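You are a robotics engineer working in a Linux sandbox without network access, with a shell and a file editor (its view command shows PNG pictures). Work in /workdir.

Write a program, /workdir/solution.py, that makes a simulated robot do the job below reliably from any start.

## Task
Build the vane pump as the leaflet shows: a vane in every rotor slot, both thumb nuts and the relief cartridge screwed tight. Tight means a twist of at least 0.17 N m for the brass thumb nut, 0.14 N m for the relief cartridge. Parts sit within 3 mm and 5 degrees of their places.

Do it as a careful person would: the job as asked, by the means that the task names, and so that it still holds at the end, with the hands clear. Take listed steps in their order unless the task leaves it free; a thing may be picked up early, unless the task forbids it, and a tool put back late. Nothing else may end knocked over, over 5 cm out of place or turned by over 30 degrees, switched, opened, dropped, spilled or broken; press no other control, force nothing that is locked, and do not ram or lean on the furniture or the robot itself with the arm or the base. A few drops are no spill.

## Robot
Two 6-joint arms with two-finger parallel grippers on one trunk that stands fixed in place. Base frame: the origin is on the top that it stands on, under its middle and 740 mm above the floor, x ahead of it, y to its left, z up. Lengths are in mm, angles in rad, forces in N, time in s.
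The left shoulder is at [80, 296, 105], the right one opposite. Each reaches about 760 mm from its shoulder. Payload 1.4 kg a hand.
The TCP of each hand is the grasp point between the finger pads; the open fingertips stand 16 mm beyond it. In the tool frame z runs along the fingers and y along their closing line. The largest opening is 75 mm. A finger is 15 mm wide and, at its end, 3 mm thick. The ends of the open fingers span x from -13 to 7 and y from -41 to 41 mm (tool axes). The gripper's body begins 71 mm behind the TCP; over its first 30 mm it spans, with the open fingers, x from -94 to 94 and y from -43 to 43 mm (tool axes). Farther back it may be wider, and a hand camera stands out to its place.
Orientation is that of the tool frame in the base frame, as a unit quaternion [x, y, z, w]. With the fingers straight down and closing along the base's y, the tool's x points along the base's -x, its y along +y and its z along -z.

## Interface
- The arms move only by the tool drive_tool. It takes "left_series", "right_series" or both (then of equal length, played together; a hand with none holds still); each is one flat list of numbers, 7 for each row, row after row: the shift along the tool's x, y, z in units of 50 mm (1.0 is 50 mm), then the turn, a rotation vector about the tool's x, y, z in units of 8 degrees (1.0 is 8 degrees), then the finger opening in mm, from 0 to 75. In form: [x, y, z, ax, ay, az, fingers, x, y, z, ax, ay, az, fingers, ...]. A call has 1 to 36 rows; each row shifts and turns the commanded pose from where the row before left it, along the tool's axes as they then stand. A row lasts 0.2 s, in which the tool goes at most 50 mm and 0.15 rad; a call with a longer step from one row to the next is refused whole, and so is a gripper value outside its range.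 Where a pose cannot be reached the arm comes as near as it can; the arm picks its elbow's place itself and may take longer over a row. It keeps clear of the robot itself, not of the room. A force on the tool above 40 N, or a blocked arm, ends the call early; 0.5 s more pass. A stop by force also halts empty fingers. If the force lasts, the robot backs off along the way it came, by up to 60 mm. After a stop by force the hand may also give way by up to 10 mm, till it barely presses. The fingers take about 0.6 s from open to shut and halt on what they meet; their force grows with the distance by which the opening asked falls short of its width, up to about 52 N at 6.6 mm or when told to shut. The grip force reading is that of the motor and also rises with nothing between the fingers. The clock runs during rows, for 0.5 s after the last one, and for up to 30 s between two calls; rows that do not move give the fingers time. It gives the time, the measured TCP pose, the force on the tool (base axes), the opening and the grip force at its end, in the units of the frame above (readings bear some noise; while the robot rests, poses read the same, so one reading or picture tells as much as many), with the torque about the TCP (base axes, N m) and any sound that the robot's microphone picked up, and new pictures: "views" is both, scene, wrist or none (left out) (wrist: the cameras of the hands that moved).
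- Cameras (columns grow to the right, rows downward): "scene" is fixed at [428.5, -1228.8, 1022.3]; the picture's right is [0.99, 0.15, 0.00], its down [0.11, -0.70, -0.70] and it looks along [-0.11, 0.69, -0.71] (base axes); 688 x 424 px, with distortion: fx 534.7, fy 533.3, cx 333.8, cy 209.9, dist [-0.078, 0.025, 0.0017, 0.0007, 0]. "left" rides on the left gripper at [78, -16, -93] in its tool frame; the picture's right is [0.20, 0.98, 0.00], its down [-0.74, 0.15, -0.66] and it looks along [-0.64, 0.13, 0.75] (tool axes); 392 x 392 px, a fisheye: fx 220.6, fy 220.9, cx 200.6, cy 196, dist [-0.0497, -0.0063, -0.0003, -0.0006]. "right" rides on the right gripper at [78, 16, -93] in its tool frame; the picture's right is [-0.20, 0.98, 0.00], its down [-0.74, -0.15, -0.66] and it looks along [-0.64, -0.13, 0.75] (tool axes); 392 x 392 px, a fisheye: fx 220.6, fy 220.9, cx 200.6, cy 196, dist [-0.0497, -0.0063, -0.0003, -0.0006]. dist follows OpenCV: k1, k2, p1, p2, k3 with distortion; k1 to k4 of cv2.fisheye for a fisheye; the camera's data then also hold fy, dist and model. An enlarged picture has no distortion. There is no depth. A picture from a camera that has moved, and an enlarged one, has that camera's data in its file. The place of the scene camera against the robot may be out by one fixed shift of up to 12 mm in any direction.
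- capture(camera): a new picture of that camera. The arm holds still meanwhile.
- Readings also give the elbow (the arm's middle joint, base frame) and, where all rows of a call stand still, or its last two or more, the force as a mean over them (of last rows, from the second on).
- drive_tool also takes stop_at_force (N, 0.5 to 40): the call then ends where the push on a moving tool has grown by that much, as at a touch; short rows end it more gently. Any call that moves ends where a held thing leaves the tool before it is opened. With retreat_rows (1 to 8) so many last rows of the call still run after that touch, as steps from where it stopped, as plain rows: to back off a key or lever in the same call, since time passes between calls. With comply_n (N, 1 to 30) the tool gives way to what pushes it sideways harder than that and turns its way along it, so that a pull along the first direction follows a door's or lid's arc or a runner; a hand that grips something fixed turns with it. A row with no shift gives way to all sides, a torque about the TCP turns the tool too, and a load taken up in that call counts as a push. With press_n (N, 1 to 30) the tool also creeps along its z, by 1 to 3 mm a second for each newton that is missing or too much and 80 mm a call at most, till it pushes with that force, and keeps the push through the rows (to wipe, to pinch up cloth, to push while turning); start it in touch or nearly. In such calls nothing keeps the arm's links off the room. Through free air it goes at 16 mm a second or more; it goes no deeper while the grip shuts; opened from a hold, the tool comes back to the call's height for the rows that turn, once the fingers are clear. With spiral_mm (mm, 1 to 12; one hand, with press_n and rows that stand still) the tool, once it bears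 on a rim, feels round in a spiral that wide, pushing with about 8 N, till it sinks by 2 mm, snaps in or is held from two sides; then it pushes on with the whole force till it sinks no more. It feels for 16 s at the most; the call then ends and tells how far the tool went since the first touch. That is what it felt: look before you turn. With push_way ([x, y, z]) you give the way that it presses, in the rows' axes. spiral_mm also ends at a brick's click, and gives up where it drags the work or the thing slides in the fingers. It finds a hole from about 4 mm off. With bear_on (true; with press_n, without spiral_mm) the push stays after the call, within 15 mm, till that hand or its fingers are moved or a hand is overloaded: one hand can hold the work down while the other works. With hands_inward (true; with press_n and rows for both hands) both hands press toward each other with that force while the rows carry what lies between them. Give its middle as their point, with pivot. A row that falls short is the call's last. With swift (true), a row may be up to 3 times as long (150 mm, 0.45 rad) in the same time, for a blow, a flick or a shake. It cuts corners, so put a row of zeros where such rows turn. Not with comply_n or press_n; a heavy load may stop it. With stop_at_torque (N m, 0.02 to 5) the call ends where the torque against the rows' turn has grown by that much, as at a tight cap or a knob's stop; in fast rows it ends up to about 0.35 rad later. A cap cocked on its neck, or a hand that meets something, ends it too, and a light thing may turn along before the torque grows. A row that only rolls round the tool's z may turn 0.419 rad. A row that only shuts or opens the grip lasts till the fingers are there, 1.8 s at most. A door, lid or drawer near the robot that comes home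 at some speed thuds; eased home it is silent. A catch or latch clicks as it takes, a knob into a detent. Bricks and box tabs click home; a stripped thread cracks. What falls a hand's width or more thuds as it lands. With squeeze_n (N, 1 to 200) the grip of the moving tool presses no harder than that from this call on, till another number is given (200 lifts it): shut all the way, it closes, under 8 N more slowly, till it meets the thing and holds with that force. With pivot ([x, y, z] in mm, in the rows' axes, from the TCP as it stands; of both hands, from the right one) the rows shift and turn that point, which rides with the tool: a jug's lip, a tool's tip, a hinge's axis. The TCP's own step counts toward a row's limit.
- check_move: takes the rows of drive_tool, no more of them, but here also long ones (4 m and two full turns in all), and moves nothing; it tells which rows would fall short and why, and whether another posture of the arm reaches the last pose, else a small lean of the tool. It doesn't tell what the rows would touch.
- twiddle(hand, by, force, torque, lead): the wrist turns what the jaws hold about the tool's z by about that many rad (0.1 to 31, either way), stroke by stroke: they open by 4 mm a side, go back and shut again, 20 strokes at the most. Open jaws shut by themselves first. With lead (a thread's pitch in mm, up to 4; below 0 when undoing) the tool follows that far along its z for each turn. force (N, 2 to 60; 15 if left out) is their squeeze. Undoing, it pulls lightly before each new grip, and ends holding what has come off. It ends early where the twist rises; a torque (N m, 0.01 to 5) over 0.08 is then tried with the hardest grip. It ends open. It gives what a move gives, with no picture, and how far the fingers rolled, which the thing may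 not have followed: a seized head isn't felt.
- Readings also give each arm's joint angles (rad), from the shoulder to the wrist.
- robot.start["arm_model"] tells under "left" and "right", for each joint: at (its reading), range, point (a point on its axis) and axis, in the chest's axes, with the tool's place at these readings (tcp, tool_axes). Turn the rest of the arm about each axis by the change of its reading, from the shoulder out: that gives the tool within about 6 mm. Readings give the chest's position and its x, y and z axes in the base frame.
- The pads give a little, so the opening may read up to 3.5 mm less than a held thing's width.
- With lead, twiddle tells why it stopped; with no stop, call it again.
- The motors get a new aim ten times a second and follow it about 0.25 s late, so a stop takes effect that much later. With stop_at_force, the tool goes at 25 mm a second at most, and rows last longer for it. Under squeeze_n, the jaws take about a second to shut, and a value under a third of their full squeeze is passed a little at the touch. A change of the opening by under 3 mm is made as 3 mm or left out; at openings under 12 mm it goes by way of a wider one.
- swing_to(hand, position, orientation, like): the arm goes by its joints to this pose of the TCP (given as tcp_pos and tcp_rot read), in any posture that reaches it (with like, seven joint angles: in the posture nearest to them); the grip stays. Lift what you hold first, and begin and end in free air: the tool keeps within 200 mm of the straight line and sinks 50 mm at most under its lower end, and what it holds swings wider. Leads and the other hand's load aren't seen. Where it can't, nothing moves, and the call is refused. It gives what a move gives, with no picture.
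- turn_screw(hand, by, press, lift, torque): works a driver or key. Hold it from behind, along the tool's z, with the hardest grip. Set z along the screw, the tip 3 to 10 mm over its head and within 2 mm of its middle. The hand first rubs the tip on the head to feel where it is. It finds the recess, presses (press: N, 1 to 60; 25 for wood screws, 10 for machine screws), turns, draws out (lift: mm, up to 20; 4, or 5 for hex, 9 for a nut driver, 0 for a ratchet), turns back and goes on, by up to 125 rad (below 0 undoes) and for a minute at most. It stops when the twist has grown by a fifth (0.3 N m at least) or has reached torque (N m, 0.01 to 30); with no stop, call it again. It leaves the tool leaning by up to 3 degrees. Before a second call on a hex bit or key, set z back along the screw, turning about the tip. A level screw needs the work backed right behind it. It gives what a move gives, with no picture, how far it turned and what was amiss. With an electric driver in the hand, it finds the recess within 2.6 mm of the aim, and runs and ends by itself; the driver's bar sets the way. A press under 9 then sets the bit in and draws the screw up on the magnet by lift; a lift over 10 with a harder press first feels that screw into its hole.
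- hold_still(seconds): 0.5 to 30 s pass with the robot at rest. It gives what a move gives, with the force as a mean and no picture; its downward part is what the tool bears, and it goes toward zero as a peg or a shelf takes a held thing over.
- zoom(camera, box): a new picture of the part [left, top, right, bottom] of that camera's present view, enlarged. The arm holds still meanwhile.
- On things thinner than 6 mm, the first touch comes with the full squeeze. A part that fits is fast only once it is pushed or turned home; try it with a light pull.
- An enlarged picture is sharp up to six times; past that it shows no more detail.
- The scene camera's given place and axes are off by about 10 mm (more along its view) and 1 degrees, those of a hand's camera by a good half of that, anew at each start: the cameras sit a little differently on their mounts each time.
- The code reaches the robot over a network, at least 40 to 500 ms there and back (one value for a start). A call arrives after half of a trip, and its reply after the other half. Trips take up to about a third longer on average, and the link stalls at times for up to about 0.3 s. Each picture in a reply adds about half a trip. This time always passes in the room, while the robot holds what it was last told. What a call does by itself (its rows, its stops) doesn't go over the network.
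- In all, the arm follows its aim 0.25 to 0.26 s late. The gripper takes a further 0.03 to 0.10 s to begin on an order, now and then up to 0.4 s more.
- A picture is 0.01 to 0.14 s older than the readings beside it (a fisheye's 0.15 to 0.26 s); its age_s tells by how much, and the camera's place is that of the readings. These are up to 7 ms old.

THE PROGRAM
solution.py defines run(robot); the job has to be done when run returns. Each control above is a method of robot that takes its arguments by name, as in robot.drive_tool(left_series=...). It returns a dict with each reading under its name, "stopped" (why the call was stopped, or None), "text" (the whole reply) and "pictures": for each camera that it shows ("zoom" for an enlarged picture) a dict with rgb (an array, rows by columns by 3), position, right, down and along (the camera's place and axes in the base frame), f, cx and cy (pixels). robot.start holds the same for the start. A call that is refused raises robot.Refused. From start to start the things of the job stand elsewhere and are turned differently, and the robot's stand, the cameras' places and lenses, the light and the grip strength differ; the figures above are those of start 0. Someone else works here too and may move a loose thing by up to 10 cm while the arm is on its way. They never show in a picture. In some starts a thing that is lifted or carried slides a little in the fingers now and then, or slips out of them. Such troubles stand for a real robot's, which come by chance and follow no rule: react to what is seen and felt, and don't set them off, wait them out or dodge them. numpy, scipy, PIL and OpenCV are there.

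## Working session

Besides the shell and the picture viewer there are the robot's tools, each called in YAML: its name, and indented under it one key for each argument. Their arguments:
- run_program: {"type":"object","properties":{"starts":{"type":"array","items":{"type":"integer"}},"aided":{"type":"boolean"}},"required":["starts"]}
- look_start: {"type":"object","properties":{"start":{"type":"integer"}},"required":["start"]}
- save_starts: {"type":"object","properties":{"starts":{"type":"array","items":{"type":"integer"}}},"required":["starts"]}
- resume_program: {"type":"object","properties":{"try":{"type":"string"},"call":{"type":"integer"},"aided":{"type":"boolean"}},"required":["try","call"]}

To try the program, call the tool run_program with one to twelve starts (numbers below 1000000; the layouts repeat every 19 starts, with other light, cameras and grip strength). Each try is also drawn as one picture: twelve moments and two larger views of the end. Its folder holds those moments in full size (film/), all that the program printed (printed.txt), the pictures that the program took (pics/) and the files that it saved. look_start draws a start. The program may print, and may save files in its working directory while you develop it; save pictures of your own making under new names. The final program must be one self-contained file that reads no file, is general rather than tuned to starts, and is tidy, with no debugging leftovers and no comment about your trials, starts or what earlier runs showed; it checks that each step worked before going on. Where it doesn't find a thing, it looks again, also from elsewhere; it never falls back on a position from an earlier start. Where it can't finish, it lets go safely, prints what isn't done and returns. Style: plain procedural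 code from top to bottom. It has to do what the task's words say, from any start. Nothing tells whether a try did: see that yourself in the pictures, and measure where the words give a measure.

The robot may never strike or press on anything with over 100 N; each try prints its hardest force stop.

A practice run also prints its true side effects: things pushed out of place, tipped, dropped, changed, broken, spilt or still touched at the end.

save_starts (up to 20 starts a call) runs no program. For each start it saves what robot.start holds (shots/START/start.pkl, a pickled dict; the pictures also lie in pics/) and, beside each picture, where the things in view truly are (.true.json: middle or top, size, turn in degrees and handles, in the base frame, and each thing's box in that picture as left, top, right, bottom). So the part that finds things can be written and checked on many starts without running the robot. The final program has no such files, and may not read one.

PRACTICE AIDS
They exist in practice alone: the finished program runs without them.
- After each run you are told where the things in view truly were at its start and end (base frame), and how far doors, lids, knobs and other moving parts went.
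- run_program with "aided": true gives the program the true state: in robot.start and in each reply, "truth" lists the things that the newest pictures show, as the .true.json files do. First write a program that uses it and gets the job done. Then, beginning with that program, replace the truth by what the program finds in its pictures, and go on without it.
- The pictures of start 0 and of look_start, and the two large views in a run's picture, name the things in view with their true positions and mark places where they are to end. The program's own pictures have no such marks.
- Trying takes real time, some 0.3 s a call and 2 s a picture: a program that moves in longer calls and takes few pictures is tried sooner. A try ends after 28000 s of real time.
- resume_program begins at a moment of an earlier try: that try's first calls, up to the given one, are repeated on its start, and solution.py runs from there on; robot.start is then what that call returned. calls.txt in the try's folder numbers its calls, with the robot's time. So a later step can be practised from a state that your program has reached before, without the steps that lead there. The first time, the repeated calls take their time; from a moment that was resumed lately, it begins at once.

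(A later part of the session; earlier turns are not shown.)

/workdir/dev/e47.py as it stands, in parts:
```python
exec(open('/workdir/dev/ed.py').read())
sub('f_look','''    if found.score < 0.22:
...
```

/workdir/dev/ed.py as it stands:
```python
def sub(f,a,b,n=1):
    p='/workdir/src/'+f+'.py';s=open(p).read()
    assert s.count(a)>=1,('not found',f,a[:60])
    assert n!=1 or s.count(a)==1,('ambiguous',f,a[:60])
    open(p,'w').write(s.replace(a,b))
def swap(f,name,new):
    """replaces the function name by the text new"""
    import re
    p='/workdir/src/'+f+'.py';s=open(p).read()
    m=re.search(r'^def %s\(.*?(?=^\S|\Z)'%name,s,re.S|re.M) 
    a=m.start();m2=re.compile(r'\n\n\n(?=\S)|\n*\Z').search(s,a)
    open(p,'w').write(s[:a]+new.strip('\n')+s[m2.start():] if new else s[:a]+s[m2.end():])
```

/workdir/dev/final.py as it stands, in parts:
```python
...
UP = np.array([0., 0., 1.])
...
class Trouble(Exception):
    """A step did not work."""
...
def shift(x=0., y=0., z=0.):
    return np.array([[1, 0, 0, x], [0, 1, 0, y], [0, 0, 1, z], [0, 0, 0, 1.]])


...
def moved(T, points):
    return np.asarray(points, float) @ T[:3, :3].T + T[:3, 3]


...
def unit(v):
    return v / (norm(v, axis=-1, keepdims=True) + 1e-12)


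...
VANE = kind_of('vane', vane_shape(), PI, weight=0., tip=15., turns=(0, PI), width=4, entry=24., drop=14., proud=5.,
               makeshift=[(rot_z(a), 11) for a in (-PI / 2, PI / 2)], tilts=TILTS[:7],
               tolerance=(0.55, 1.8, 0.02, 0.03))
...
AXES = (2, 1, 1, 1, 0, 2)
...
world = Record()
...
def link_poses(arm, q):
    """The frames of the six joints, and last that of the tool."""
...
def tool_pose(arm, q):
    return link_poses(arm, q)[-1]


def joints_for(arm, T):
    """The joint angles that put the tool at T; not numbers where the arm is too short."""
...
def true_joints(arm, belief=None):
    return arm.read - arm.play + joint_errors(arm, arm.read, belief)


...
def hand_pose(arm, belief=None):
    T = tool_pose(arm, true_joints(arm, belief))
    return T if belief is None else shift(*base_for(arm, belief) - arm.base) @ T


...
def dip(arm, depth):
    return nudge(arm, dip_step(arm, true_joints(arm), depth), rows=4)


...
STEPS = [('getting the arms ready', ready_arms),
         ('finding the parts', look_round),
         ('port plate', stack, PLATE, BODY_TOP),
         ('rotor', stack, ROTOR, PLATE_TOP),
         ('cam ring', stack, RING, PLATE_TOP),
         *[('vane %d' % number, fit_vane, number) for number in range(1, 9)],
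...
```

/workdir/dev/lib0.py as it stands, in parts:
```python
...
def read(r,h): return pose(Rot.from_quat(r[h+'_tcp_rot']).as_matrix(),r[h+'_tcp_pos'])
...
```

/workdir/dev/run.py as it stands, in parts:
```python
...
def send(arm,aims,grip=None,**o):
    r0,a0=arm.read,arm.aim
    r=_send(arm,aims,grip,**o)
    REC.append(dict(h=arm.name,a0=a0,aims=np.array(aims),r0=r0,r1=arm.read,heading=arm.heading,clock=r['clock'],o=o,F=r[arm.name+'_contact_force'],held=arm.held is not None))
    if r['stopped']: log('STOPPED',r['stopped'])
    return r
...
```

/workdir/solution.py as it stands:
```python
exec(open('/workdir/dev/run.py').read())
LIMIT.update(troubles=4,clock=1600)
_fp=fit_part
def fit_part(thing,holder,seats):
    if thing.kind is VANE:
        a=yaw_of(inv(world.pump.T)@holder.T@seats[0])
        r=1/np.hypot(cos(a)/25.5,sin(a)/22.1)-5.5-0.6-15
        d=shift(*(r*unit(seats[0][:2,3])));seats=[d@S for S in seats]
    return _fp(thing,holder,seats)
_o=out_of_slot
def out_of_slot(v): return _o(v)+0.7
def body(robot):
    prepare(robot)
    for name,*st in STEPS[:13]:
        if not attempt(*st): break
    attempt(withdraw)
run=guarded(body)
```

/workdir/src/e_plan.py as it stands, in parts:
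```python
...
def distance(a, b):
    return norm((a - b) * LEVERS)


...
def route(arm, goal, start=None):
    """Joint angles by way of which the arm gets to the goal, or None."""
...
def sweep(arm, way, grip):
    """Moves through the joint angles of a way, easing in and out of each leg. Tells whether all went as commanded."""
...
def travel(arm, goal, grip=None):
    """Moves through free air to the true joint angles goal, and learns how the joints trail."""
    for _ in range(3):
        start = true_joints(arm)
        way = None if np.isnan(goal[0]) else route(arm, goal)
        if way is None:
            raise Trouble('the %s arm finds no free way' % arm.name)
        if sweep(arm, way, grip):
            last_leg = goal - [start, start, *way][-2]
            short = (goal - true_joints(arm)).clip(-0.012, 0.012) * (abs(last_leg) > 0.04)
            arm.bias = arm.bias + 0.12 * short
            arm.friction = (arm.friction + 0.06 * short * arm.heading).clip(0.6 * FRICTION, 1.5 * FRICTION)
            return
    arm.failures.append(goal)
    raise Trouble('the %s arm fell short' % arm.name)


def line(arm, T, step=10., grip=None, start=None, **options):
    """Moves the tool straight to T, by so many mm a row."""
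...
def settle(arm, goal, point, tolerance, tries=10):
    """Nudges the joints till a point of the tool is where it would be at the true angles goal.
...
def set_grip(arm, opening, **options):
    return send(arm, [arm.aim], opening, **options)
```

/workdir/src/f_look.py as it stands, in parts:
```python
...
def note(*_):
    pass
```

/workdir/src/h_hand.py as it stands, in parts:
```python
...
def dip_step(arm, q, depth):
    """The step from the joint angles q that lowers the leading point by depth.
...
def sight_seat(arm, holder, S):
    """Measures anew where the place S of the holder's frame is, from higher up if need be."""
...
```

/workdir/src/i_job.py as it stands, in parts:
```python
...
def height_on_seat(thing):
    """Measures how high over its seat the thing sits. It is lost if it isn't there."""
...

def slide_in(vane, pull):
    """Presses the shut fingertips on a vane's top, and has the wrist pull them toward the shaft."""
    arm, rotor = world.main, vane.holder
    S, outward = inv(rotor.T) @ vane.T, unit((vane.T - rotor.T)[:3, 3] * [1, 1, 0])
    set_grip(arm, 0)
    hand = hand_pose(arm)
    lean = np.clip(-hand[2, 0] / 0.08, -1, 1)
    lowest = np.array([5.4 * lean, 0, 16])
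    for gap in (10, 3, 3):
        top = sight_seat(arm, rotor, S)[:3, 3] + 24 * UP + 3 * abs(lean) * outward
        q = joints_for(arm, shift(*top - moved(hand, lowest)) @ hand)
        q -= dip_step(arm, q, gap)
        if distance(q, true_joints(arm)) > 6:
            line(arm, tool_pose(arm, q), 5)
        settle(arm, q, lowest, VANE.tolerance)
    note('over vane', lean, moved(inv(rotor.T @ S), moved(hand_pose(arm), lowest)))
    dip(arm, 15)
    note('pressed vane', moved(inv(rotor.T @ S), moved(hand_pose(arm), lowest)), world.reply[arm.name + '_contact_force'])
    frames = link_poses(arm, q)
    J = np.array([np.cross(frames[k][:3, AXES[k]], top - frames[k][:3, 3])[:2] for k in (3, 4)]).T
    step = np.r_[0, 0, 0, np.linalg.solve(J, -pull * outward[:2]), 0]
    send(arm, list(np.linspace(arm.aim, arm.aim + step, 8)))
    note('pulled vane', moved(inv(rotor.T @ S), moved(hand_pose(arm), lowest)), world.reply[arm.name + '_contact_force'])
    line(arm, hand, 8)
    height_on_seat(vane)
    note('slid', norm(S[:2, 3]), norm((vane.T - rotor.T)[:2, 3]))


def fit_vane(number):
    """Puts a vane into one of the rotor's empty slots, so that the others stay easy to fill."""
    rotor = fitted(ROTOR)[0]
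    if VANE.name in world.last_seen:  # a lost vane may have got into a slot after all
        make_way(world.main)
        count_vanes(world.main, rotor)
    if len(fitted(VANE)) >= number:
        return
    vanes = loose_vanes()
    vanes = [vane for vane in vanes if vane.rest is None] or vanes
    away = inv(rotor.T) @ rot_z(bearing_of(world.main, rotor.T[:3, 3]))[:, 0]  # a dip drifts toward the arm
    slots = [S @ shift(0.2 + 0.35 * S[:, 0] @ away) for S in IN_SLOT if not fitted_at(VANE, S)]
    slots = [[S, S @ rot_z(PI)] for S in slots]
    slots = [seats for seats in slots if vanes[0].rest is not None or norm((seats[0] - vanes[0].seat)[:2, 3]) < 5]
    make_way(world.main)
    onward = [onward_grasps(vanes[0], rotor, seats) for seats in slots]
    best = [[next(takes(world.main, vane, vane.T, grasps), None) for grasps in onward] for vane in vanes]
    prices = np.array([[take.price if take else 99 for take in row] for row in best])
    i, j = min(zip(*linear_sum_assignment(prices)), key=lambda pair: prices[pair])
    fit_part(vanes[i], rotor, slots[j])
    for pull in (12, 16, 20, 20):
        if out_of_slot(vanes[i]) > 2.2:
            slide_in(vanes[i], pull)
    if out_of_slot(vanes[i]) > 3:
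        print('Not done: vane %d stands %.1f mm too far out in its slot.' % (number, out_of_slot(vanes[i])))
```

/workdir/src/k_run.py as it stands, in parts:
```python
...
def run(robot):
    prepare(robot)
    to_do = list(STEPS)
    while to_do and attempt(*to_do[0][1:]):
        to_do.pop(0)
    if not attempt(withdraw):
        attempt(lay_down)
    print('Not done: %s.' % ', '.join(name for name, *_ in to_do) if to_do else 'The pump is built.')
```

```bash
cd /workdir; cat > /tmp/e1.py <<'E'
exec(open('/workdir/dev/ed.py').read())
swap('i_job','slide_in','''def slide_in(vane, beyond):
    """Presses the shut fingertips on a vane's top, and pulls them in by what it stands too far out, and beyond."""
    arm, rotor = world.main, vane.holder
    S, outward = inv(rotor.T) @ vane.T, unit((vane.T - rotor.T)[:3, 3] * [1, 1, 0])
    set_grip(arm, 0)
    hand = hand_pose(arm)
    lean = np.clip(-hand[2, 0] / 0.08, -1, 1)
    lowest = np.array([5.4 * lean, 0, 16])
    for gap in (10, 3, 3):
        top = sight_seat(arm, rotor, S)[:3, 3] + 24 * UP + 3 * abs(lean) * outward
        q = joints_for(arm, shift(*top - moved(hand, lowest)) @ hand)
        q -= dip_step(arm, q, gap)
        if distance(q, true_joints(arm)) > 6:
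            line(arm, tool_pose(arm, q), 5)
        settle(arm, q, lowest, VANE.tolerance)
    dip(arm, 12)
    frames = link_poses(arm, q)
    J = np.array([np.cross(frames[k][:3, AXES[k]], top - frames[k][:3, 3])[:2] for k in (3, 4)]).T
    inward = np.r_[0, 0, 0, np.linalg.solve(J, -outward[:2]), 0]
    goal, pull = moved(hand_pose(arm), lowest) @ outward - out_of_slot(vane) - beyond, 0
    while pull < 45 and (left := moved(hand_pose(arm), lowest) @ outward - goal) > 0.7:
        send(arm, list(np.linspace(arm.aim, arm.aim + (left + 1) * inward, 3)))
        pull += left + 1
        note('pulled vane', pull, moved(inv(rotor.T @ S), moved(hand_pose(arm), lowest)), world.reply[arm.name + '_contact_force'])
    line(arm, hand, 8)
    height_on_seat(vane)
    note('slid', norm(S[:2, 3]), norm((vane.T - rotor.T)[:2, 3]))
''')
sub('i_job','''    for pull in (12, 16, 20, 20):
        if out_of_slot(vanes[i]) > 2.2:
            slide_in(vanes[i], pull)
''','''    for beyond in (2, 3, 4, 2, 3, 5):
        if out_of_slot(vanes[i]) > 2.3:
            slide_in(vanes[i], beyond)
''')
sub('e_plan','''    """Moves through free air to the true joint angles goal, and learns how the joints trail."""
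    for _ in range(3):''','''    """Moves through free air to the true joint angles goal, and learns how the joints trail. If it can't, it returns."""
    origin = true_joints(arm)
    for _ in range(3):''')
sub('e_plan','''    arm.failures.append(goal)
    raise Trouble('the %s arm fell short' % arm.name)''','''    arm.failures.append(goal)
    sweep(arm, route(arm, origin) or [], None)
    raise Trouble('the %s arm fell short' % arm.name)''')
sub('e_plan','''    """Moves through free air to the true joint angles goal, and learns how the joints trail. If it can't, it returns."""''','''    """Moves through free air to the true joint angles goal, or else back, and learns how the joints trail."""''')
E
python /tmp/e1.py; python dev/build.py solution.py; wc solution.py; awk 'length>120' solution.py | head; grep -n "note(" solution.py | head; python -c "import ast;ast.parse(open('solution.py').read())"; python -m pyflakes solution.py 2>&1 | head; sed -n 1,60p solution.py
```

```text
2460 lines; longest 120
UNDEFINED in solid {'step'}
unused _
unused in search {'score'}
  2460  15278 111389 solution.py
python3.13: No module named pyflakes
import os

os.environ.setdefault('OPENBLAS_NUM_THREADS', '1')

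from itertools import islice, product
from math import cos, sin

import cv2
import numpy as np
from numpy.linalg import inv, norm
from scipy.optimize import linear_sum_assignment
from scipy.spatial import ConvexHull, cKDTree
from scipy.spatial.transform import Rotation

cv2.setNumThreads(1)
PI = np.pi
DEG = PI / 180
UP = np.array([0., 0., 1.])


class Record:
    """A few named values."""

    def __init__(self, **values):
        vars(self).update(values)


class Trouble(Exception):
    """A step did not work."""


# ---------------------------------------------------------------- poses

def pose(p=(0, 0, 0), turn=(0, 0, 0)):
    """A 4 x 4 pose from a place and a rotation vector."""
    T = np.eye(4)
    T[:3, :3] = cv2.Rodrigues(np.array(turn, float))[0]
    T[:3, 3] = p
    return T


def shift(x=0., y=0., z=0.):
    return np.array([[1, 0, 0, x], [0, 1, 0, y], [0, 0, 1, z], [0, 0, 0, 1.]])


def rot_x(a):
    return np.array([[1, 0, 0, 0], [0, cos(a), -sin(a), 0], [0, sin(a), cos(a), 0], [0, 0, 0, 1.]])


def rot_y(a):
    return np.array([[cos(a), 0, sin(a), 0], [0, 1, 0, 0], [-sin(a), 0, cos(a), 0], [0, 0, 0, 1.]])


def rot_z(a):
    return np.array([[cos(a), -sin(a), 0, 0], [sin(a), cos(a), 0, 0], [0, 0, 1, 0], [0, 0, 0, 1.]])


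def twist(T):
    """The six numbers (place, rotation vector) that pose() makes T from."""
    R = T[:3, :3]
```

```bash
cd /workdir; cat dev/build.py; grep -n "^def slide_in" -A32 solution.py; grep -n -i -E "start [0-9]|trial|earlier run|debug|layout|TODO|open\(|pickle|import " solution.py
```

```text
"""Builds the self-contained program from src/."""
import glob,re,ast,sys
src=''.join(open(f).read() for f in sorted(glob.glob('/workdir/src/*.py')))
src=re.sub(r'\n\ndef note\(\*_\):\n    pass\n','',src)
tree=ast.parse(src);drop=set()
for n in ast.walk(tree):
    if isinstance(n,ast.Expr) and isinstance(n.value,ast.Call) and getattr(n.value.func,'id','')=='note':
        drop|=set(range(n.lineno,n.end_lineno+1))
out=''.join(l for i,l in enumerate(src.splitlines(True),1) if i not in drop)
out=re.sub(r'\n{4,}','\n\n\n',out)
ast.parse(out)
assert 'note(' not in out
open(sys.argv[1] if len(sys.argv)>1 else '/workdir/dev/final.py','w').write(out)
print(len(out.splitlines()),'lines; longest',max(map(len,out.splitlines())))
# leftovers
t=ast.parse(out);top={}
loads={n.id for n in ast.walk(t) if isinstance(n,ast.Name) and isinstance(n.ctx,ast.Load)}
for n in t.body:
    if isinstance(n,(ast.FunctionDef,ast.ClassDef)) and n.name not in loads and n.name!='run': print('unused',n.name)
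    if isinstance(n,(ast.Import,ast.ImportFrom)):
        for a in n.names:
            if (a.asname or a.name) not in loads: print('unused import',a.name)
    if isinstance(n,ast.Assign):
        for m in ast.walk(n):
            if isinstance(m,ast.Name) and isinstance(m.ctx,ast.Store) and m.id not in loads: print('unused',m.id)
    if isinstance(n,ast.FunctionDef):
        L={m.id for m in ast.walk(n) if isinstance(m,ast.Name) and isinstance(m.ctx,ast.Load)}
        S={m.id for m in ast.walk(n) if isinstance(m,ast.Name) and isinstance(m.ctx,ast.Store)}|{a.arg for a in n.args.args}|{m.name for m in ast.walk(n) if isinstance(m,ast.ExceptHandler) and m.name}
        if S-L-{'_'}: print('unused in',n.name,S-L-{'_'})
        import builtins
        G={m.id for k in t.body if isinstance(k,ast.Assign) for m in ast.walk(k) if isinstance(m,ast.Name)}|{k.name for k in t.body if hasattr(k,'name')}|{a.asname or a.name for k in t.body if isinstance(k,(ast.Import,ast.ImportFrom)) for a in k.names}
        S|={a.arg for m in ast.walk(n) if isinstance(m,ast.arguments) for a in m.args+[x for x in (m.vararg,m.kwarg) if x]}|{m.name for m in ast.walk(n) if isinstance(m,ast.FunctionDef)}
        if L-S-G-set(dir(builtins)): print('UNDEFINED in',n.name,L-S-G-set(dir(builtins)))
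2167:def slide_in(vane, beyond):
2168-    """Presses the shut fingertips on a vane's top, and pulls them in by what it stands too far out, and beyond."""
2169-    arm, rotor = world.main, vane.holder
2170-    S, outward = inv(rotor.T) @ vane.T, unit((vane.T - rotor.T)[:3, 3] * [1, 1, 0])
2171-    set_grip(arm, 0)
2172-    hand = hand_pose(arm)
2173-    lean = np.clip(-hand[2, 0] / 0.08, -1, 1)
2174-    lowest = np.array([5.4 * lean, 0, 16])
2175-    for gap in (10, 3, 3):
2176-        top = sight_seat(arm, rotor, S)[:3, 3] + 24 * UP + 3 * abs(lean) * outward
2177-        q = joints_for(arm, shift(*top - moved(hand, lowest)) @ hand)
2178-        q -= dip_step(arm, q, gap)
2179-        if distance(q, true_joints(arm)) > 6:
2180-            line(arm, tool_pose(arm, q), 5)
2181-        settle(arm, q, lowest, VANE.tolerance)
2182-    dip(arm, 12)
2183-    frames = link_poses(arm, q)
2184-    J = np.array([np.cross(frames[k][:3, AXES[k]], top - frames[k][:3, 3])[:2] for k in (3, 4)]).T
2185-    inward = np.r_[0, 0, 0, np.linalg.solve(J, -outward[:2]), 0]
2186-    goal, pull = moved(hand_pose(arm), lowest) @ outward - out_of_slot(vane) - beyond, 0
2187-    while pull < 45 and (left := moved(hand_pose(arm), lowest) @ outward - goal) > 0.7:
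2188-        send(arm, list(np.linspace(arm.aim, arm.aim + (left + 1) * inward, 3)))
2189-        pull += left + 1
2190-    line(arm, hand, 8)
2191-    height_on_seat(vane)
2192-
2193-
2194-def fit_vane(number):
2195-    """Puts a vane into one of the rotor's empty slots, so that the others stay easy to fill."""
2196-    rotor = fitted(ROTOR)[0]
2197-    if VANE.name in world.last_seen:  # a lost vane may have got into a slot after all
2198-        make_way(world.main)
2199-        count_vanes(world.main, rotor)
1:import os
5:from itertools import islice, product
6:from math import cos, sin
8:import cv2
9:import numpy as np
10:from numpy.linalg import inv, norm
11:from scipy.optimize import linear_sum_assignment
12:from scipy.spatial import ConvexHull, cKDTree
13:from scipy.spatial.transform import Rotation
571:    layouts = []
579:        layouts.append((U, np.round((a - T[:2, 3]) / grain).astype(int).clip(-300, 300), directions))
581:    n = r + max(abs(cells).max(initial=0) for _, cells, _ in layouts) + 1
583:    scores = np.zeros((len(layouts), 2 * r + 1, 2 * r + 1), np.float32)
584:    for score, (_, cells, directions) in zip(scores, layouts):
591:        best.append((scores[k, j, i], shift((i - r) * grain, (j - r) * grain) @ layouts[k][0]))
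```

```bash
cd /workdir; grep -n "^def prepare" -A14 src/*.py; head -3 src/a_geo.py; cat > /tmp/e2.py <<'E'
exec(open('/workdir/dev/ed.py').read())
sub('i_job','''        print('Not done: vane %d stands %.1f mm too far out in its slot.' % (number, out_of_slot(vanes[i])))''','''        world.flaws.append('vane %d stands %.1f mm too far out in its slot' % (number, out_of_slot(vanes[i])))''')
sub('k_run','''    to_do = list(STEPS)
''','''    to_do, world.flaws = list(STEPS), []
''')
sub('k_run','''    print('Not done: %s.' % ', '.join(name for name, *_ in to_do) if to_do else 'The pump is built.')''','''    undone = world.flaws + [name for name, *_ in to_do]
    print('Not done: %s.' % ', '.join(undone) if undone else 'The pump is built.')''')
s=open('/workdir/src/a_geo.py').read()
if not s.startswith('"""'):
    open('/workdir/src/a_geo.py','w').write('''"""Builds the vane pump: port plate, rotor, cam ring, eight vanes, cover, two thumb nuts and the relief cartridge.

Things are found by fitting their shapes to the pictures. The arms learn their own errors from what their cameras see.
Lengths are in mm and angles in rad.
"""
'''+s)
E
python /tmp/e2.py; python dev/build.py solution.py; tail -16 solution.py; head -8 solution.py; python -c "exec(open('solution.py').read()); print('ok')"; cp solution.py dev/final_048.py; cp -r src dev/src_048
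```

```text
src/g_find.py:179:def prepare(robot):
src/g_find.py-180-    world.robot, world.things, world.last_seen, world.scene = robot, [], {}, robot.start['pictures']['scene']
src/g_find.py-181-    world.arms = [new_arm('left', 1, robot.start), new_arm('right', -1, robot.start)]
src/g_find.py-182-    believe(np.r_[0, 0, 0, USUAL_ERRORS, USUAL_ERRORS], np.diag(np.r_[40, 40, 0.1, ERROR_SPREAD, ERROR_SPREAD] ** 2))
src/g_find.py-183-    take_reading(robot.start)
src/g_find.py-184-
src/g_find.py-185-
src/g_find.py-186-def ready_arms():
src/g_find.py-187-    for arm in world.arms:
src/g_find.py-188-        travel(arm, raised(arm, true_joints(arm), 25))
src/g_find.py-189-        travel(arm, tucked(arm.read[0]))
src/g_find.py-190-        calibrate_mount(arm)
import os

os.environ.setdefault('OPENBLAS_NUM_THREADS', '1')
2466 lines; longest 120
UNDEFINED in solid {'step'}
unused _
unused in search {'score'}
         *[('vane %d' % number, fit_vane, number) for number in range(1, 9)],
         ('cover', stack, COVER, RING_TOP),
         ('first thumb nut', fit_nut, -STUD_X),
         ('second thumb nut', fit_nut, STUD_X),
         ('relief cartridge', fit_cartridge)]


def run(robot):
    prepare(robot)
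    to_do, world.flaws = list(STEPS), []
    while to_do and attempt(*to_do[0][1:]):
        to_do.pop(0)
    if not attempt(withdraw):
        attempt(lay_down)
    undone = world.flaws + [name for name, *_ in to_do]
    print('Not done: %s.' % ', '.join(undone) if undone else 'The pump is built.')
"""Builds the vane pump: port plate, rotor, cam ring, eight vanes, cover, two thumb nuts and the relief cartridge.

Things are found by fitting their shapes to the pictures. The arms learn their own errors from what their cameras see.
Lengths are in mm and angles in rad.
"""
import os

os.environ.setdefault('OPENBLAS_NUM_THREADS', '1')
ok
```

run_program:
  starts: [183,186,187,188,189,190,191,192,193,194,195,197]
  aided: false

```text
start 183: the program ran to its end; ended at 1666 s after 1203 calls; force stops 0; side effects: none; picture: runs/048_start183/film.png
truly, at the start (base frame, mm): bronze port plate middle [473.0, -94.0, 4.0], turned 100.0 degrees; cam ring middle [169.0, -121.0, 12.0], turned 60.0 degrees; slotted rotor middle [376.0, -18.0, 12.0], turned 77.0 degrees; pump vane middle [400.0, -399.0, 16.0], turned 64.0 degrees; pump vane middle [436.0, -416.0, 16.0], turned 64.0 degrees; pump vane middle [472.0, -434.0, 16.0], turned 64.0 degrees; pump vane middle [508.0, -451.0, 16.0], turned 64.0 degrees; pump vane middle [417.0, -363.0, 16.0], turned 64.0 degrees; pump vane middle [453.0, -380.0, 16.0], turned 64.0 degrees; clear pump cover middle [245.0, 63.0, 6.0], turned 16.0 degrees; brass thumb nut middle [259.0, -232.0, 7.0], turned 67.0 degrees; brass thumb nut middle [669.0, -220.0, 7.0], turned -84.0 degrees; relief cartridge middle [540.0, -342.0, 13.0], turned 35.0 degrees; vane holder middle [462.0, -407.0, 6.0], turned -26.0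 degrees; cartridge holder middle [629.0, -325.0, 9.0], turned -45.0 degrees; leaflet middle [530.0, 90.0, 133.0], turned -45.0 degrees
truly, at the end (base frame, mm): bronze port plate middle [321.0, -117.0, 48.0], turned 135.0 degrees; cam ring middle [322.0, -117.0, 64.0], turned -45.0 degrees; slotted rotor middle [322.0, -117.0, 64.0], turned 45.0 degrees; pump vane middle [310.0, -129.0, 64.0], turned 45.0 degrees; pump vane middle [332.0, -107.0, 64.0], turned 45.0 degrees; pump vane middle [322.0, -132.0, 64.0], turned 89.0 degrees; pump vane middle [337.0, -117.0, 64.0], turned -180.0 degrees; pump vane middle [332.0, -128.0, 64.0], turned 135.0 degrees; clear pump cover middle [321.0, -117.0, 82.0], turned -45.0 degrees; brass thumb nut middle [293.0, -88.0, 95.0], turned -177.0 degrees; brass thumb nut middle [350.0, -145.0, 95.0], turned 23.0 degrees; relief cartridge middle [387.0, -182.0, 39.0], turned -76.0 degrees; vane holder middle [463.0, -407.0, 6.0], turned -26.0 degrees
The pump is built.

start 186: the program ran to its end; ended at 1969 s after 1655 calls; force stops 0; side effects: none; picture: runs/048_start186/film.png
truly, at the start (base frame, mm): bronze port plate middle [444.0, -88.0, 4.0], turned -123.0 degrees; cam ring middle [125.0, -76.0, 12.0], turned 103.0 degrees; slotted rotor middle [331.0, 46.0, 12.0], turned -118.0 degrees; pump vane middle [454.0, -337.0, 16.0], turned 55.0 degrees; pump vane middle [487.0, -360.0, 16.0], turned 55.0 degrees; pump vane middle [519.0, -383.0, 16.0], turned 55.0 degrees; pump vane middle [552.0, -406.0, 16.0], turned 55.0 degrees; pump vane middle [477.0, -305.0, 16.0], turned 55.0 degrees; pump vane middle [510.0, -327.0, 16.0], turned 55.0 degrees; pump vane middle [542.0, -350.0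, 16.0], turned 55.0 degrees; pump vane middle [575.0, -373.0, 16.0], turned 55.0 degrees; clear pump cover middle [197.0, 231.0, 6.0], turned -151.0 degrees; brass thumb nut middle [405.0, -384.0, 7.0], turned 118.0 degrees; brass thumb nut middle [659.0, -389.0, 7.0], turned -109.0 degrees; relief cartridge middle [441.0, -239.0, 13.0], turned -129.0 degrees; vane holder middle [514.0, -355.0, 6.0], turned -35.0 degrees
truly, at the end (base frame, mm): bronze port plate middle [322.0, -117.0, 48.0], turned 135.0 degrees; cam ring middle [322.0, -117.0, 64.0], turned -45.0 degrees; slotted rotor middle [322.0, -117.0, 64.0], turned -135.0 degrees; pump vane middle [310.0, -128.0, 64.0], turned 46.0 degrees; pump vane middle [337.0, -117.0, 64.0], turned -1.0 degrees; pump vane middle [332.0, -128.0, 64.0], turned 135.0 degrees; pump vane middle [310.0, -106.0, 64.0], turned -45.0 degrees; pump vane middle [322.0, -103.0, 64.0], turned 92.0 degrees; pump vane middle [333.0, -105.0, 64.0], turned 45.0 degrees; pump vane middle [322.0, -133.0, 64.0], turned -90.0 degrees; pump vane middle [305.0, -117.0, 64.0], turned -1.0 degrees; clear pump cover middle [321.0, -117.0, 82.0], turned -45.0 degrees; brass thumb nut middle [293.0, -88.0, 95.0], turned -98.0 degrees; brass thumb nut middle [350.0, -145.0, 95.0], turned 42.0 degrees; relief cartridge middle [387.0, -182.0, 39.0], turned -156.0 degrees; vane holder middle [515.0, -356.0, 6.0], turned -35.0 degrees
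Trouble: the cam ring is not where it was.
Trouble: the fingers did not get round the vane.
The pump is built.

start 187: the program ran to its end; ended at 2160 s after 1666 calls; force stops 0; side effects: none; picture: runs/048_start187/film.png
truly, at the start (base frame, mm): bronze port plate middle [212.0, 244.0, 4.0], turned -89.0 degrees; cam ring middle [521.0, 364.0, 12.0], turned -61.0 degrees; slotted rotor middle [446.0, 126.0, 12.0], turned -36.0 degrees; pump vane middle [178.0, 89.0, 16.0], turned -38.0 degrees; pump vane middle [154.0, 57.0, 16.0], turned -38.0 degrees; pump vane middle [129.0, 26.0, 16.0], turned -38.0 degrees; pump vane middle [104.0, -6.0, 16.0], turned -38.0 degrees; pump vane middle [210.0, 64.0, 16.0], turned -38.0 degrees; pump vane middle [185.0, 33.0, 16.0], turned -38.0 degrees; pump vane middle [160.0, 1.0, 16.0], turned -38.0 degrees; pump vane middle [136.0, -30.0, 16.0], turned -38.0 degrees; clear pump cover middle [758.0, 373.0, 6.0], turned 31.0 degrees; brass thumb nut middle [92.0, 155.0, 7.0], turned 38.0 degrees; brass thumb nut middle [335.0, -151.0, 7.0], turned -146.0 degrees; relief cartridge middle [416.0, 48.0, 13.0], turned -26.0 degrees; cartridge holder middle [170.0, -134.0, 9.0], turned -135.0 degrees
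truly, at the end (base frame, mm): bronze port plate middle [378.0, 173.0, 48.0], turned -135.0 degrees; cam ring middle [378.0, 173.0, 64.0], turned 45.0 degrees; slotted rotor middle [378.0, 173.0, 64.0], turned -45.0 degrees; clear pump cover middle [379.0, 173.0, 82.0], turned 45.0 degrees; brass thumb nut middle [407.0, 202.0, 95.0], turned 157.0 degrees; brass thumb nut middle [350.0, 145.0, 95.0], turned 30.0 degrees; relief cartridge middle [313.0, 108.0, 39.0], turned -139.0 degrees; cartridge holder middle [170.0, -134.0, 9.0], turned -135.0 degrees; vane holder middle [156.0, 27.0, 6.0], turned -128.0 degrees
Trouble: the vane is not where it was.
The pump is built.

start 188: the program ran to its end; ended at 1636 s after 1245 calls; force stops 0; side effects: none; picture: runs/048_start188/film.png
truly, at the start (base frame, mm): bronze port plate middle [183.0, -57.0, 4.0], turned -71.0 degrees; slotted rotor middle [209.0, 57.0, 12.0], turned 159.0 degrees; pump vane middle [266.0, -361.0, 16.0], turned 37.0 degrees; pump vane middle [290.0, -393.0, 16.0], turned 37.0 degrees; pump vane middle [314.0, -425.0, 16.0], turned 37.0 degrees; pump vane middle [338.0, -457.0, 16.0], turned 37.0 degrees; pump vane middle [298.0, -337.0, 16.0], turned 37.0 degrees; pump vane middle [322.0, -369.0, 16.0], turned 37.0 degrees; pump vane middle [346.0, -401.0, 16.0], turned 37.0 degrees; pump vane middle [370.0, -433.0, 16.0], turned 37.0 degrees; clear pump cover middle [381.0, -65.0, 6.0], turned 149.0 degrees; brass thumb nut middle [498.0, -277.0, 7.0], turned 12.0 degrees; brass thumb nut middle [589.0, -304.0, 7.0], turned 47.0 degrees; relief cartridge middle [235.0, -215.0, 13.0], turned -7.0 degrees; vane holder middle [318.0, -397.0, 6.0], turned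 -53.0 degrees; cartridge holder middle [629.0, -396.0, 9.0], turned -45.0 degrees
truly, at the end (base frame, mm): bronze port plate middle [322.0, -188.0, 48.0], turned 135.0 degrees; cam ring middle [322.0, -188.0, 64.0], turned 135.0 degrees; slotted rotor middle [321.0, -188.0, 64.0], turned 45.0 degrees; pump vane middle [321.0, -172.0, 64.0], turned 90.0 degrees; pump vane middle [307.0, -187.0, 64.0], turned 1.0 degrees; pump vane middle [309.0, -175.0, 64.0], turned -45.0 degrees; pump vane middle [321.0, -202.0, 64.0], turned 91.0 degrees; pump vane middle [311.0, -198.0, 64.0], turned 45.0 degrees; pump vane middle [332.0, -177.0, 64.0], turned 46.0 degrees; pump vane middle [337.0, -188.0, 64.0], turned -2.0 degrees; pump vane middle [332.0, -198.0, 64.0], turned -44.0 degrees; clear pump cover middle [321.0, -187.0, 82.0], turned 135.0 degrees; brass thumb nut middle [293.0, -159.0, 95.0], turned 111.0 degrees; brass thumb nut middle [350.0, -216.0, 95.0], turned -91.0 degrees; relief cartridge middle [387.0, -252.0, 39.0], turned -89.0 degrees; vane holder middle [318.0, -397.0, 6.0], turned -53.0 degrees
Trouble: the rotor is not where it was.
The pump is built.

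start 189: the program ran to its end; ended at 1964 s after 1206 calls; force stops 0; side effects: none; picture: runs/048_start189/film.png
truly, at the start (base frame, mm): bronze port plate middle [471.0, -158.0, 4.0], turned -82.0 degrees; cam ring middle [108.0, -44.0, 12.0], turned 63.0 degrees; slotted rotor middle [298.0, -45.0, 12.0], turned -13.0 degrees; pump vane middle [432.0, -397.0, 16.0], turned 43.0 degrees; pump vane middle [461.0, -370.0, 16.0], turned 43.0 degrees; clear pump cover middle [247.0, 171.0, 6.0], turned 15.0 degrees; brass thumb nut middle [416.0, -513.0, 7.0], turned 106.0 degrees; brass thumb nut middle [466.0, -290.0, 7.0], turned -153.0 degrees; relief cartridge middle [523.0, -327.0, 13.0], turned 119.0 degrees; leaflet middle [694.0, 227.0, 133.0], turned 135.0 degrees; leaflet middle [553.0, 24.0, 133.0], turned -44.0 degrees; vane holder middle [487.0, -428.0, 6.0], turned -47.0 degrees; fitting holder middle [682.0, 605.0, 10.0], turned 135.0 degrees
truly, at the end (base frame, mm): bronze port plate middle [322.0, -188.0, 48.0], turned 135.0 degrees; cam ring middle [321.0, -187.0, 64.0], turned 135.0 degrees; slotted rotor middle [322.0, -188.0, 64.0], turned -47.0 degrees; pump vane middle [322.0, -173.0, 64.0], turned 88.0 degrees; pump vane middle [332.0, -177.0, 64.0], turned 44.0 degrees; pump vane middle [311.0, -177.0, 64.0], turned 134.0 degrees; pump vane middle [305.0, -187.0, 64.0], turned 178.0 degrees; pump vane middle [332.0, -198.0, 64.0], turned -46.0 degrees; pump vane middle [310.0, -199.0, 64.0], turned 43.0 degrees; pump vane middle [337.0, -188.0, 64.0], turned -1.0 degrees; pump vane middle [321.0, -202.0, 64.0], turned -91.0 degrees; clear pump cover middle [321.0, -187.0, 82.0], turned 135.0 degrees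; brass thumb nut middle [350.0, -216.0, 95.0], turned -114.0 degrees; brass thumb nut middle [293.0, -159.0, 95.0], turned -33.0 degrees; relief cartridge middle [387.0, -252.0, 39.0], turned 174.0 degrees; vane holder middle [488.0, -429.0, 6.0], turned -47.0 degrees
Trouble: the pump body does not show.
The pump is built.

start 190: the program ran to its end; ended at 1813 s after 1424 calls; force stops 0; side effects: none; picture: runs/048_start190/film.png
truly, at the start (base frame, mm): bronze port plate middle [174.0, -200.0, 4.0], turned 32.0 degrees; cam ring middle [303.0, -33.0, 12.0], turned -36.0 degrees; slotted rotor middle [215.0, 68.0, 12.0], turned 0.0 degrees; pump vane middle [450.0, -363.0, 16.0], turned 39.0 degrees; pump vane middle [475.0, -394.0, 16.0], turned 39.0 degrees; pump vane middle [501.0, -425.0, 16.0], turned 39.0 degrees; pump vane middle [526.0, -456.0, 16.0], turned 39.0 degrees; pump vane middle [481.0, -338.0, 16.0], turned 39.0 degrees; pump vane middle [506.0, -368.0, 16.0], turned 39.0 degrees; pump vane middle [532.0, -399.0, 16.0], turned 39.0 degrees; pump vane middle [557.0, -430.0, 16.0], turned 39.0 degrees; clear pump cover middle [147.0, 201.0, 6.0], turned -100.0 degrees; brass thumb nut middle [519.0, -596.0, 7.0], turned 36.0 degrees; brass thumb nut middle [356.0, -396.0, 7.0], turned -148.0 degrees; relief cartridge middle [539.0, -308.0, 13.0], turned 73.0 degrees; leaflet middle [694.0, 227.0, 133.0], turned 135.0 degrees
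truly, at the end (base frame, mm): bronze port plate middle [321.0, -187.0, 48.0], turned -45.0 degrees; cam ring middle [322.0, -188.0, 64.0], turned 135.0 degrees; slotted rotor middle [321.0, -187.0, 64.0], turned -45.0 degrees; pump vane middle [322.0, -203.0, 64.0], turned 89.0 degrees; pump vane middle [333.0, -199.0, 64.0], turned -45.0 degrees; pump vane middle [311.0, -177.0, 64.0], turned -45.0 degrees; pump vane middle [336.0, -188.0, 64.0], turned -1.0 degrees; pump vane middle [305.0, -188.0, 64.0], turned 0.0 degrees; pump vane middle [321.0, -173.0, 64.0], turned 90.0 degrees; pump vane middle [310.0, -199.0, 64.0], turned 45.0 degrees; pump vane middle [332.0, -177.0, 64.0], turned 46.0 degrees; clear pump cover middle [321.0, -187.0, 82.0], turned -45.0 degrees; brass thumb nut middle [350.0, -216.0, 95.0], turned 178.0 degrees; brass thumb nut middle [293.0, -159.0, 95.0], turned -18.0 degrees; relief cartridge middle [387.0, -252.0, 39.0], turned -88.0 degrees; vane holder middle [505.0, -398.0, 6.0], turned -51.0 degrees
Trouble: the fingers did not get round the cover.
Trouble: the fingers did not get round the thumb nut.
The pump is built.

start 191: the program ran to its end; ended at 2009 s after 1704 calls; force stops 0; side effects: none; picture: runs/048_start191/film.png
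truly, at the start (base frame, mm): bronze port plate middle [317.0, 173.0, 4.0], turned -5.0 degrees; cam ring middle [424.0, 68.0, 12.0], turned -161.0 degrees; slotted rotor middle [189.0, -61.0, 12.0], turned 152.0 degrees; pump vane middle [211.0, -313.0, 16.0], turned -1.0 degrees; pump vane middle [211.0, -353.0, 16.0], turned -1.0 degrees; pump vane middle [210.0, -393.0, 16.0], turned -1.0 degrees; pump vane middle [210.0, -433.0, 16.0], turned -1.0 degrees; pump vane middle [251.0, -313.0, 16.0], turned -1.0 degrees; pump vane middle [251.0, -353.0, 16.0], turned -1.0 degrees; pump vane middle [250.0, -393.0, 16.0], turned -1.0 degrees; pump vane middle [250.0, -433.0, 16.0], turned -1.0 degrees; clear pump cover middle [345.0, 316.0, 6.0], turned -149.0 degrees; brass thumb nut middle [219.0, -157.0, 7.0], turned 33.0 degrees; brass thumb nut middle [380.0, -145.0, 7.0], turned 39.0 degrees; relief cartridge middle [397.0, -297.0, 13.0], turned 148.0 degrees; vane holder middle [230.0, -373.0, 6.0], turned -91.0 degrees
truly, at the end (base frame, mm): bronze port plate middle [295.0, -61.0, 48.0], turned 90.0 degrees; cam ring middle [295.0, -60.0, 64.0], turned -90.0 degrees; slotted rotor middle [295.0, -60.0, 64.0], turned 90.0 degrees; clear pump cover middle [296.0, -60.0, 82.0], turned 90.0 degrees; brass thumb nut middle [295.0, -20.0, 95.0], turned -169.0 degrees; brass thumb nut middle [295.0, -100.0, 95.0], turned 141.0 degrees; relief cartridge middle [295.0, -152.0, 39.0], turned -158.0 degrees; vane holder middle [232.0, -374.0, 6.0], turned -92.0 degrees; cartridge holder middle [365.0, -425.0, 9.0], turned -90.0 degrees
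Trouble: the right arm was stopped: stopped in row 1 (right hand): the held thing left the tool; the commanded pose is now the measured one.
The pump is built.

start 192: the program ran to its end; ended at 2097 s after 1250 calls; force stops 0; side effects: none; picture: runs/048_start192/film.png
truly, at the start (base frame, mm): bronze port plate middle [125.0, -64.0, 4.0], turned 153.0 degrees; cam ring middle [433.0, -156.0, 12.0], turned -148.0 degrees; slotted rotor middle [369.0, -14.0, 12.0], turned 106.0 degrees; pump vane middle [139.0, -426.0, 16.0], turned 33.0 degrees; pump vane middle [161.0, -460.0, 16.0], turned 33.0 degrees; pump vane middle [182.0, -493.0, 16.0], turned 33.0 degrees; pump vane middle [204.0, -527.0, 16.0], turned 33.0 degrees; pump vane middle [173.0, -404.0, 16.0], turned 33.0 degrees; pump vane middle [194.0, -438.0, 16.0], turned 33.0 degrees; pump vane middle [216.0, -472.0, 16.0], turned 33.0 degrees; pump vane middle [238.0, -505.0, 16.0], turned 33.0 degrees; clear pump cover middle [364.0, 178.0, 6.0], turned 66.0 degrees; brass thumb nut middle [98.0, -175.0, 7.0], turned 14.0 degrees; brass thumb nut middle [328.0, -386.0, 7.0], turned -163.0 degrees; relief cartridge middle [223.0, -640.0, 13.0], turned -35.0 degrees; vane holder middle [188.0, -466.0, 6.0], turned -57.0 degrees
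truly, at the end (base frame, mm): bronze port plate middle [295.0, -160.0, 48.0], turned -89.0 degrees; cam ring middle [295.0, -160.0, 64.0], turned -90.0 degrees; slotted rotor middle [295.0, -160.0, 64.0], turned 90.0 degrees; pump vane middle [284.0, -150.0, 64.0], turned 134.0 degrees; pump vane middle [305.0, -171.0, 64.0], turned 135.0 degrees; pump vane middle [295.0, -175.0, 64.0], turned -92.0 degrees; pump vane middle [309.0, -161.0, 64.0], turned 180.0 degrees; pump vane middle [306.0, -150.0, 64.0], turned 45.0 degrees; pump vane middle [283.0, -172.0, 64.0], turned 45.0 degrees; pump vane middle [278.0, -160.0, 64.0], turned 0.0 degrees; pump vane middle [295.0, -145.0, 64.0], turned 89.0 degrees; clear pump cover middle [295.0, -160.0, 82.0], turned 90.0 degrees; brass thumb nut middle [295.0, -120.0, 95.0], turned 103.0 degrees; brass thumb nut middle [295.0, -200.0, 95.0], turned -20.0 degrees; relief cartridge middle [295.0, -252.0, 39.0], turned -89.0 degrees; vane holder middle [190.0, -468.0, 6.0], turned -57.0 degrees
The pump is built.

start 193: the program ran to its end; ended at 1620 s after 1116 calls; force stops 0; side effects: none; picture: runs/048_start193/film.png
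truly, at the start (base frame, mm): bronze port plate middle [208.0, -247.0, 4.0], turned 46.0 degrees; cam ring middle [240.0, -3.0, 12.0], turned -50.0 degrees; slotted rotor middle [180.0, -85.0, 12.0], turned -17.0 degrees; pump vane middle [471.0, -388.0, 16.0], turned 24.0 degrees; pump vane middle [488.0, -425.0, 16.0], turned 24.0 degrees; pump vane middle [504.0, -461.0, 16.0], turned 24.0 degrees; pump vane middle [520.0, -498.0, 16.0], turned 24.0 degrees; pump vane middle [508.0, -372.0, 16.0], turned 24.0 degrees; pump vane middle [524.0, -409.0, 16.0], turned 24.0 degrees; pump vane middle [541.0, -445.0, 16.0], turned 24.0 degrees; pump vane middle [557.0, -482.0, 16.0], turned 24.0 degrees; clear pump cover middle [76.0, 95.0, 6.0], turned 48.0 degrees; brass thumb nut middle [451.0, -310.0, 7.0], turned 122.0 degrees; brass thumb nut middle [685.0, -285.0, 7.0], turned -46.0 degrees; relief cartridge middle [590.0, -335.0, 13.0], turned -152.0 degrees; leaflet middle [504.0, 4.0, 133.0], turned -48.0 degrees
truly, at the end (base frame, mm): bronze port plate middle [321.0, -188.0, 48.0], turned -45.0 degrees; cam ring middle [322.0, -188.0, 64.0], turned 135.0 degrees; slotted rotor middle [321.0, -187.0, 64.0], turned -45.0 degrees; pump vane middle [321.0, -172.0, 64.0], turned 90.0 degrees; pump vane middle [321.0, -203.0, 64.0], turned 89.0 degrees; pump vane middle [304.0, -188.0, 64.0], turned 0.0 degrees; pump vane middle [336.0, -187.0, 64.0], turned 0.0 degrees; pump vane middle [310.0, -176.0, 64.0], turned -44.0 degrees; pump vane middle [331.0, -198.0, 64.0], turned -45.0 degrees; pump vane middle [309.0, -199.0, 64.0], turned 45.0 degrees; pump vane middle [331.0, -177.0, 64.0], turned 46.0 degrees; clear pump cover middle [322.0, -188.0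, 82.0], turned 135.0 degrees; brass thumb nut middle [293.0, -159.0, 95.0], turned -124.0 degrees; brass thumb nut middle [350.0, -216.0, 95.0], turned 37.0 degrees; relief cartridge middle [387.0, -252.0, 39.0], turned -149.0 degrees; vane holder middle [517.0, -436.0, 6.0], turned -65.0 degrees
The pump is built.

start 194: the program ran to its end; ended at 1797 s after 1177 calls; force stops 0; side effects: none; picture: runs/048_start194/film.png
truly, at the start (base frame, mm): bronze port plate middle [251.0, 63.0, 4.0], turned 125.0 degrees; cam ring middle [473.0, -144.0, 12.0], turned -141.0 degrees; slotted rotor middle [197.0, -105.0, 12.0], turned -162.0 degrees; pump vane middle [359.0, -368.0, 16.0], turned 15.0 degrees; pump vane middle [369.0, -407.0, 16.0], turned 15.0 degrees; pump vane middle [379.0, -445.0, 16.0], turned 15.0 degrees; pump vane middle [389.0, -484.0, 16.0], turned 15.0 degrees; pump vane middle [398.0, -358.0, 16.0], turned 15.0 degrees; pump vane middle [408.0, -396.0, 16.0], turned 15.0 degrees; pump vane middle [418.0, -435.0, 16.0], turned 15.0 degrees; pump vane middle [428.0, -474.0, 16.0], turned 15.0 degrees; clear pump cover middle [162.0, 194.0, 6.0], turned 7.0 degrees; brass thumb nut middle [317.0, -28.0, 7.0], turned -150.0 degrees; brass thumb nut middle [504.0, -237.0, 7.0], turned -51.0 degrees; relief cartridge middle [532.0, -473.0, 13.0], turned 45.0 degrees; vane holder middle [394.0, -421.0, 6.0], turned -75.0 degrees
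truly, at the end (base frame, mm): bronze port plate middle [321.0, -187.0, 48.0], turned -45.0 degrees; cam ring middle [321.0, -188.0, 64.0], turned 135.0 degrees; slotted rotor middle [321.0, -187.0, 64.0], turned -135.0 degrees; pump vane middle [310.0, -199.0, 64.0], turned 46.0 degrees; pump vane middle [332.0, -177.0, 64.0], turned 45.0 degrees; pump vane middle [304.0, -187.0, 64.0], turned 2.0 degrees; pump vane middle [321.0, -203.0, 64.0], turned 90.0 degrees; pump vane middle [336.0, -187.0, 64.0], turned 0.0 degrees; pump vane middle [310.0, -176.0, 64.0], turned -45.0 degrees; pump vane middle [331.0, -198.0, 64.0], turned -44.0 degrees; pump vane middle [321.0, -173.0, 64.0], turned 91.0 degrees; clear pump cover middle [321.0, -188.0, 82.0], turned 135.0 degrees; brass thumb nut middle [293.0, -159.0, 95.0], turned -61.0 degrees; brass thumb nut middle [350.0, -216.0, 95.0], turned 11.0 degrees; relief cartridge middle [387.0, -252.0, 39.0], turned -139.0 degrees; vane holder middle [394.0, -421.0, 6.0], turned -75.0 degrees
Trouble: the relief cartridge is not where it was.
The pump is built.

start 195: the program ran to its end; ended at 1906 s after 1196 calls; force stops 1, the hardest at 40 N; side effects: none; picture: runs/048_start195/film.png
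truly, at the start (base frame, mm): bronze port plate middle [394.0, -28.0, 4.0], turned 19.0 degrees; cam ring middle [247.0, -212.0, 12.0], turned 19.0 degrees; slotted rotor middle [130.0, -12.0, 12.0], turned 112.0 degrees; pump vane middle [311.0, -343.0, 16.0], turned 82.0 degrees; pump vane middle [350.0, -348.0, 16.0], turned 82.0 degrees; pump vane middle [390.0, -354.0, 16.0], turned 82.0 degrees; pump vane middle [429.0, -359.0, 16.0], turned 82.0 degrees; pump vane middle [316.0, -303.0, 16.0], turned 82.0 degrees; pump vane middle [356.0, -309.0, 16.0], turned 82.0 degrees; pump vane middle [395.0, -314.0, 16.0], turned 82.0 degrees; pump vane middle [435.0, -320.0, 16.0], turned 82.0 degrees; clear pump cover middle [134.0, 171.0, 6.0], turned 82.0 degrees; brass thumb nut middle [618.0, -465.0, 7.0], turned -4.0 degrees; brass thumb nut middle [619.0, -191.0, 7.0], turned 177.0 degrees; relief cartridge middle [479.0, -420.0, 13.0], turned 46.0 degrees; vane holder middle [373.0, -331.0, 6.0], turned -8.0 degrees
truly, at the end (base frame, mm): bronze port plate middle [322.0, -117.0, 48.0], turned 135.0 degrees; cam ring middle [322.0, -117.0, 64.0], turned -45.0 degrees; slotted rotor middle [322.0, -117.0, 64.0], turned 45.0 degrees; pump vane middle [337.0, -117.0, 64.0], turned 180.0 degrees; pump vane middle [321.0, -133.0, 64.0], turned -90.0 degrees; pump vane middle [334.0, -129.0, 64.0], turned -45.0 degrees; pump vane middle [310.0, -128.0, 64.0], turned 45.0 degrees; clear pump cover middle [322.0, -116.0, 82.0], turned -45.0 degrees; brass thumb nut middle [350.0, -145.0, 95.0], turned 143.0 degrees; brass thumb nut middle [293.0, -88.0, 95.0], turned -88.0 degrees; relief cartridge middle [387.0, -182.0, 39.0], turned -156.0 degrees; vane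 holder middle [376.0, -331.0, 6.0], turned -8.0 degrees
Trouble: the right arm was stopped: stopped in row 1 (right hand): the force on the tool passed its limit at 40 N (the readings are from after the stop); the commanded pose is now the measured one.
The pump is built.

start 197: the program ran to its end; ended at 1932 s after 1347 calls; force stops 0; side effects: none; picture: runs/048_start197/film.png
truly, at the start (base frame, mm): bronze port plate middle [172.0, -101.0, 4.0], turned -104.0 degrees; cam ring middle [238.0, 18.0, 12.0], turned 137.0 degrees; slotted rotor middle [471.0, -187.0, 12.0], turned -52.0 degrees; pump vane middle [384.0, -363.0, 16.0], turned 19.0 degrees; pump vane middle [397.0, -400.0, 16.0], turned 19.0 degrees; pump vane middle [410.0, -438.0, 16.0], turned 19.0 degrees; pump vane middle [423.0, -476.0, 16.0], turned 19.0 degrees; pump vane middle [421.0, -349.0, 16.0], turned 19.0 degrees; pump vane middle [435.0, -387.0, 16.0], turned 19.0 degrees; pump vane middle [448.0, -425.0, 16.0], turned 19.0 degrees; pump vane middle [461.0, -463.0, 16.0], turned 19.0 degrees; clear pump cover middle [105.0, 134.0, 6.0], turned 30.0 degrees; brass thumb nut middle [544.0, -515.0, 7.0], turned 62.0 degrees; brass thumb nut middle [266.0, -329.0, 7.0], turned -168.0 degrees; relief cartridge middle [669.0, -485.0, 13.0], turned 26.0 degrees; vane holder middle [422.0, -413.0, 6.0], turned -71.0 degrees
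truly, at the end (base frame, mm): bronze port plate middle [321.0, -188.0, 48.0], turned 135.0 degrees; cam ring middle [322.0, -188.0, 64.0], turned -45.0 degrees; slotted rotor middle [321.0, -187.0, 64.0], turned -46.0 degrees; pump vane middle [310.0, -199.0, 64.0], turned 44.0 degrees; pump vane middle [321.0, -171.0, 64.0], turned 90.0 degrees; pump vane middle [336.0, -188.0, 64.0], turned 0.0 degrees; pump vane middle [321.0, -203.0, 64.0], turned 89.0 degrees; pump vane middle [331.0, -177.0, 64.0], turned 45.0 degrees; pump vane middle [311.0, -177.0, 64.0], turned -47.0 degrees; pump vane middle [305.0, -187.0, 64.0], turned 0.0 degrees; pump vane middle [332.0, -198.0, 64.0], turned -46.0 degrees; clear pump cover middle [321.0, -187.0, 82.0], turned -45.0 degrees; brass thumb nut middle [350.0, -216.0, 95.0], turned 50.0 degrees; brass thumb nut middle [293.0, -159.0, 95.0], turned -47.0 degrees; relief cartridge middle [387.0, -252.0, 39.0], turned -88.0 degrees; vane holder middle [423.0, -413.0, 6.0], turned -71.0 degrees
The pump is built.
```

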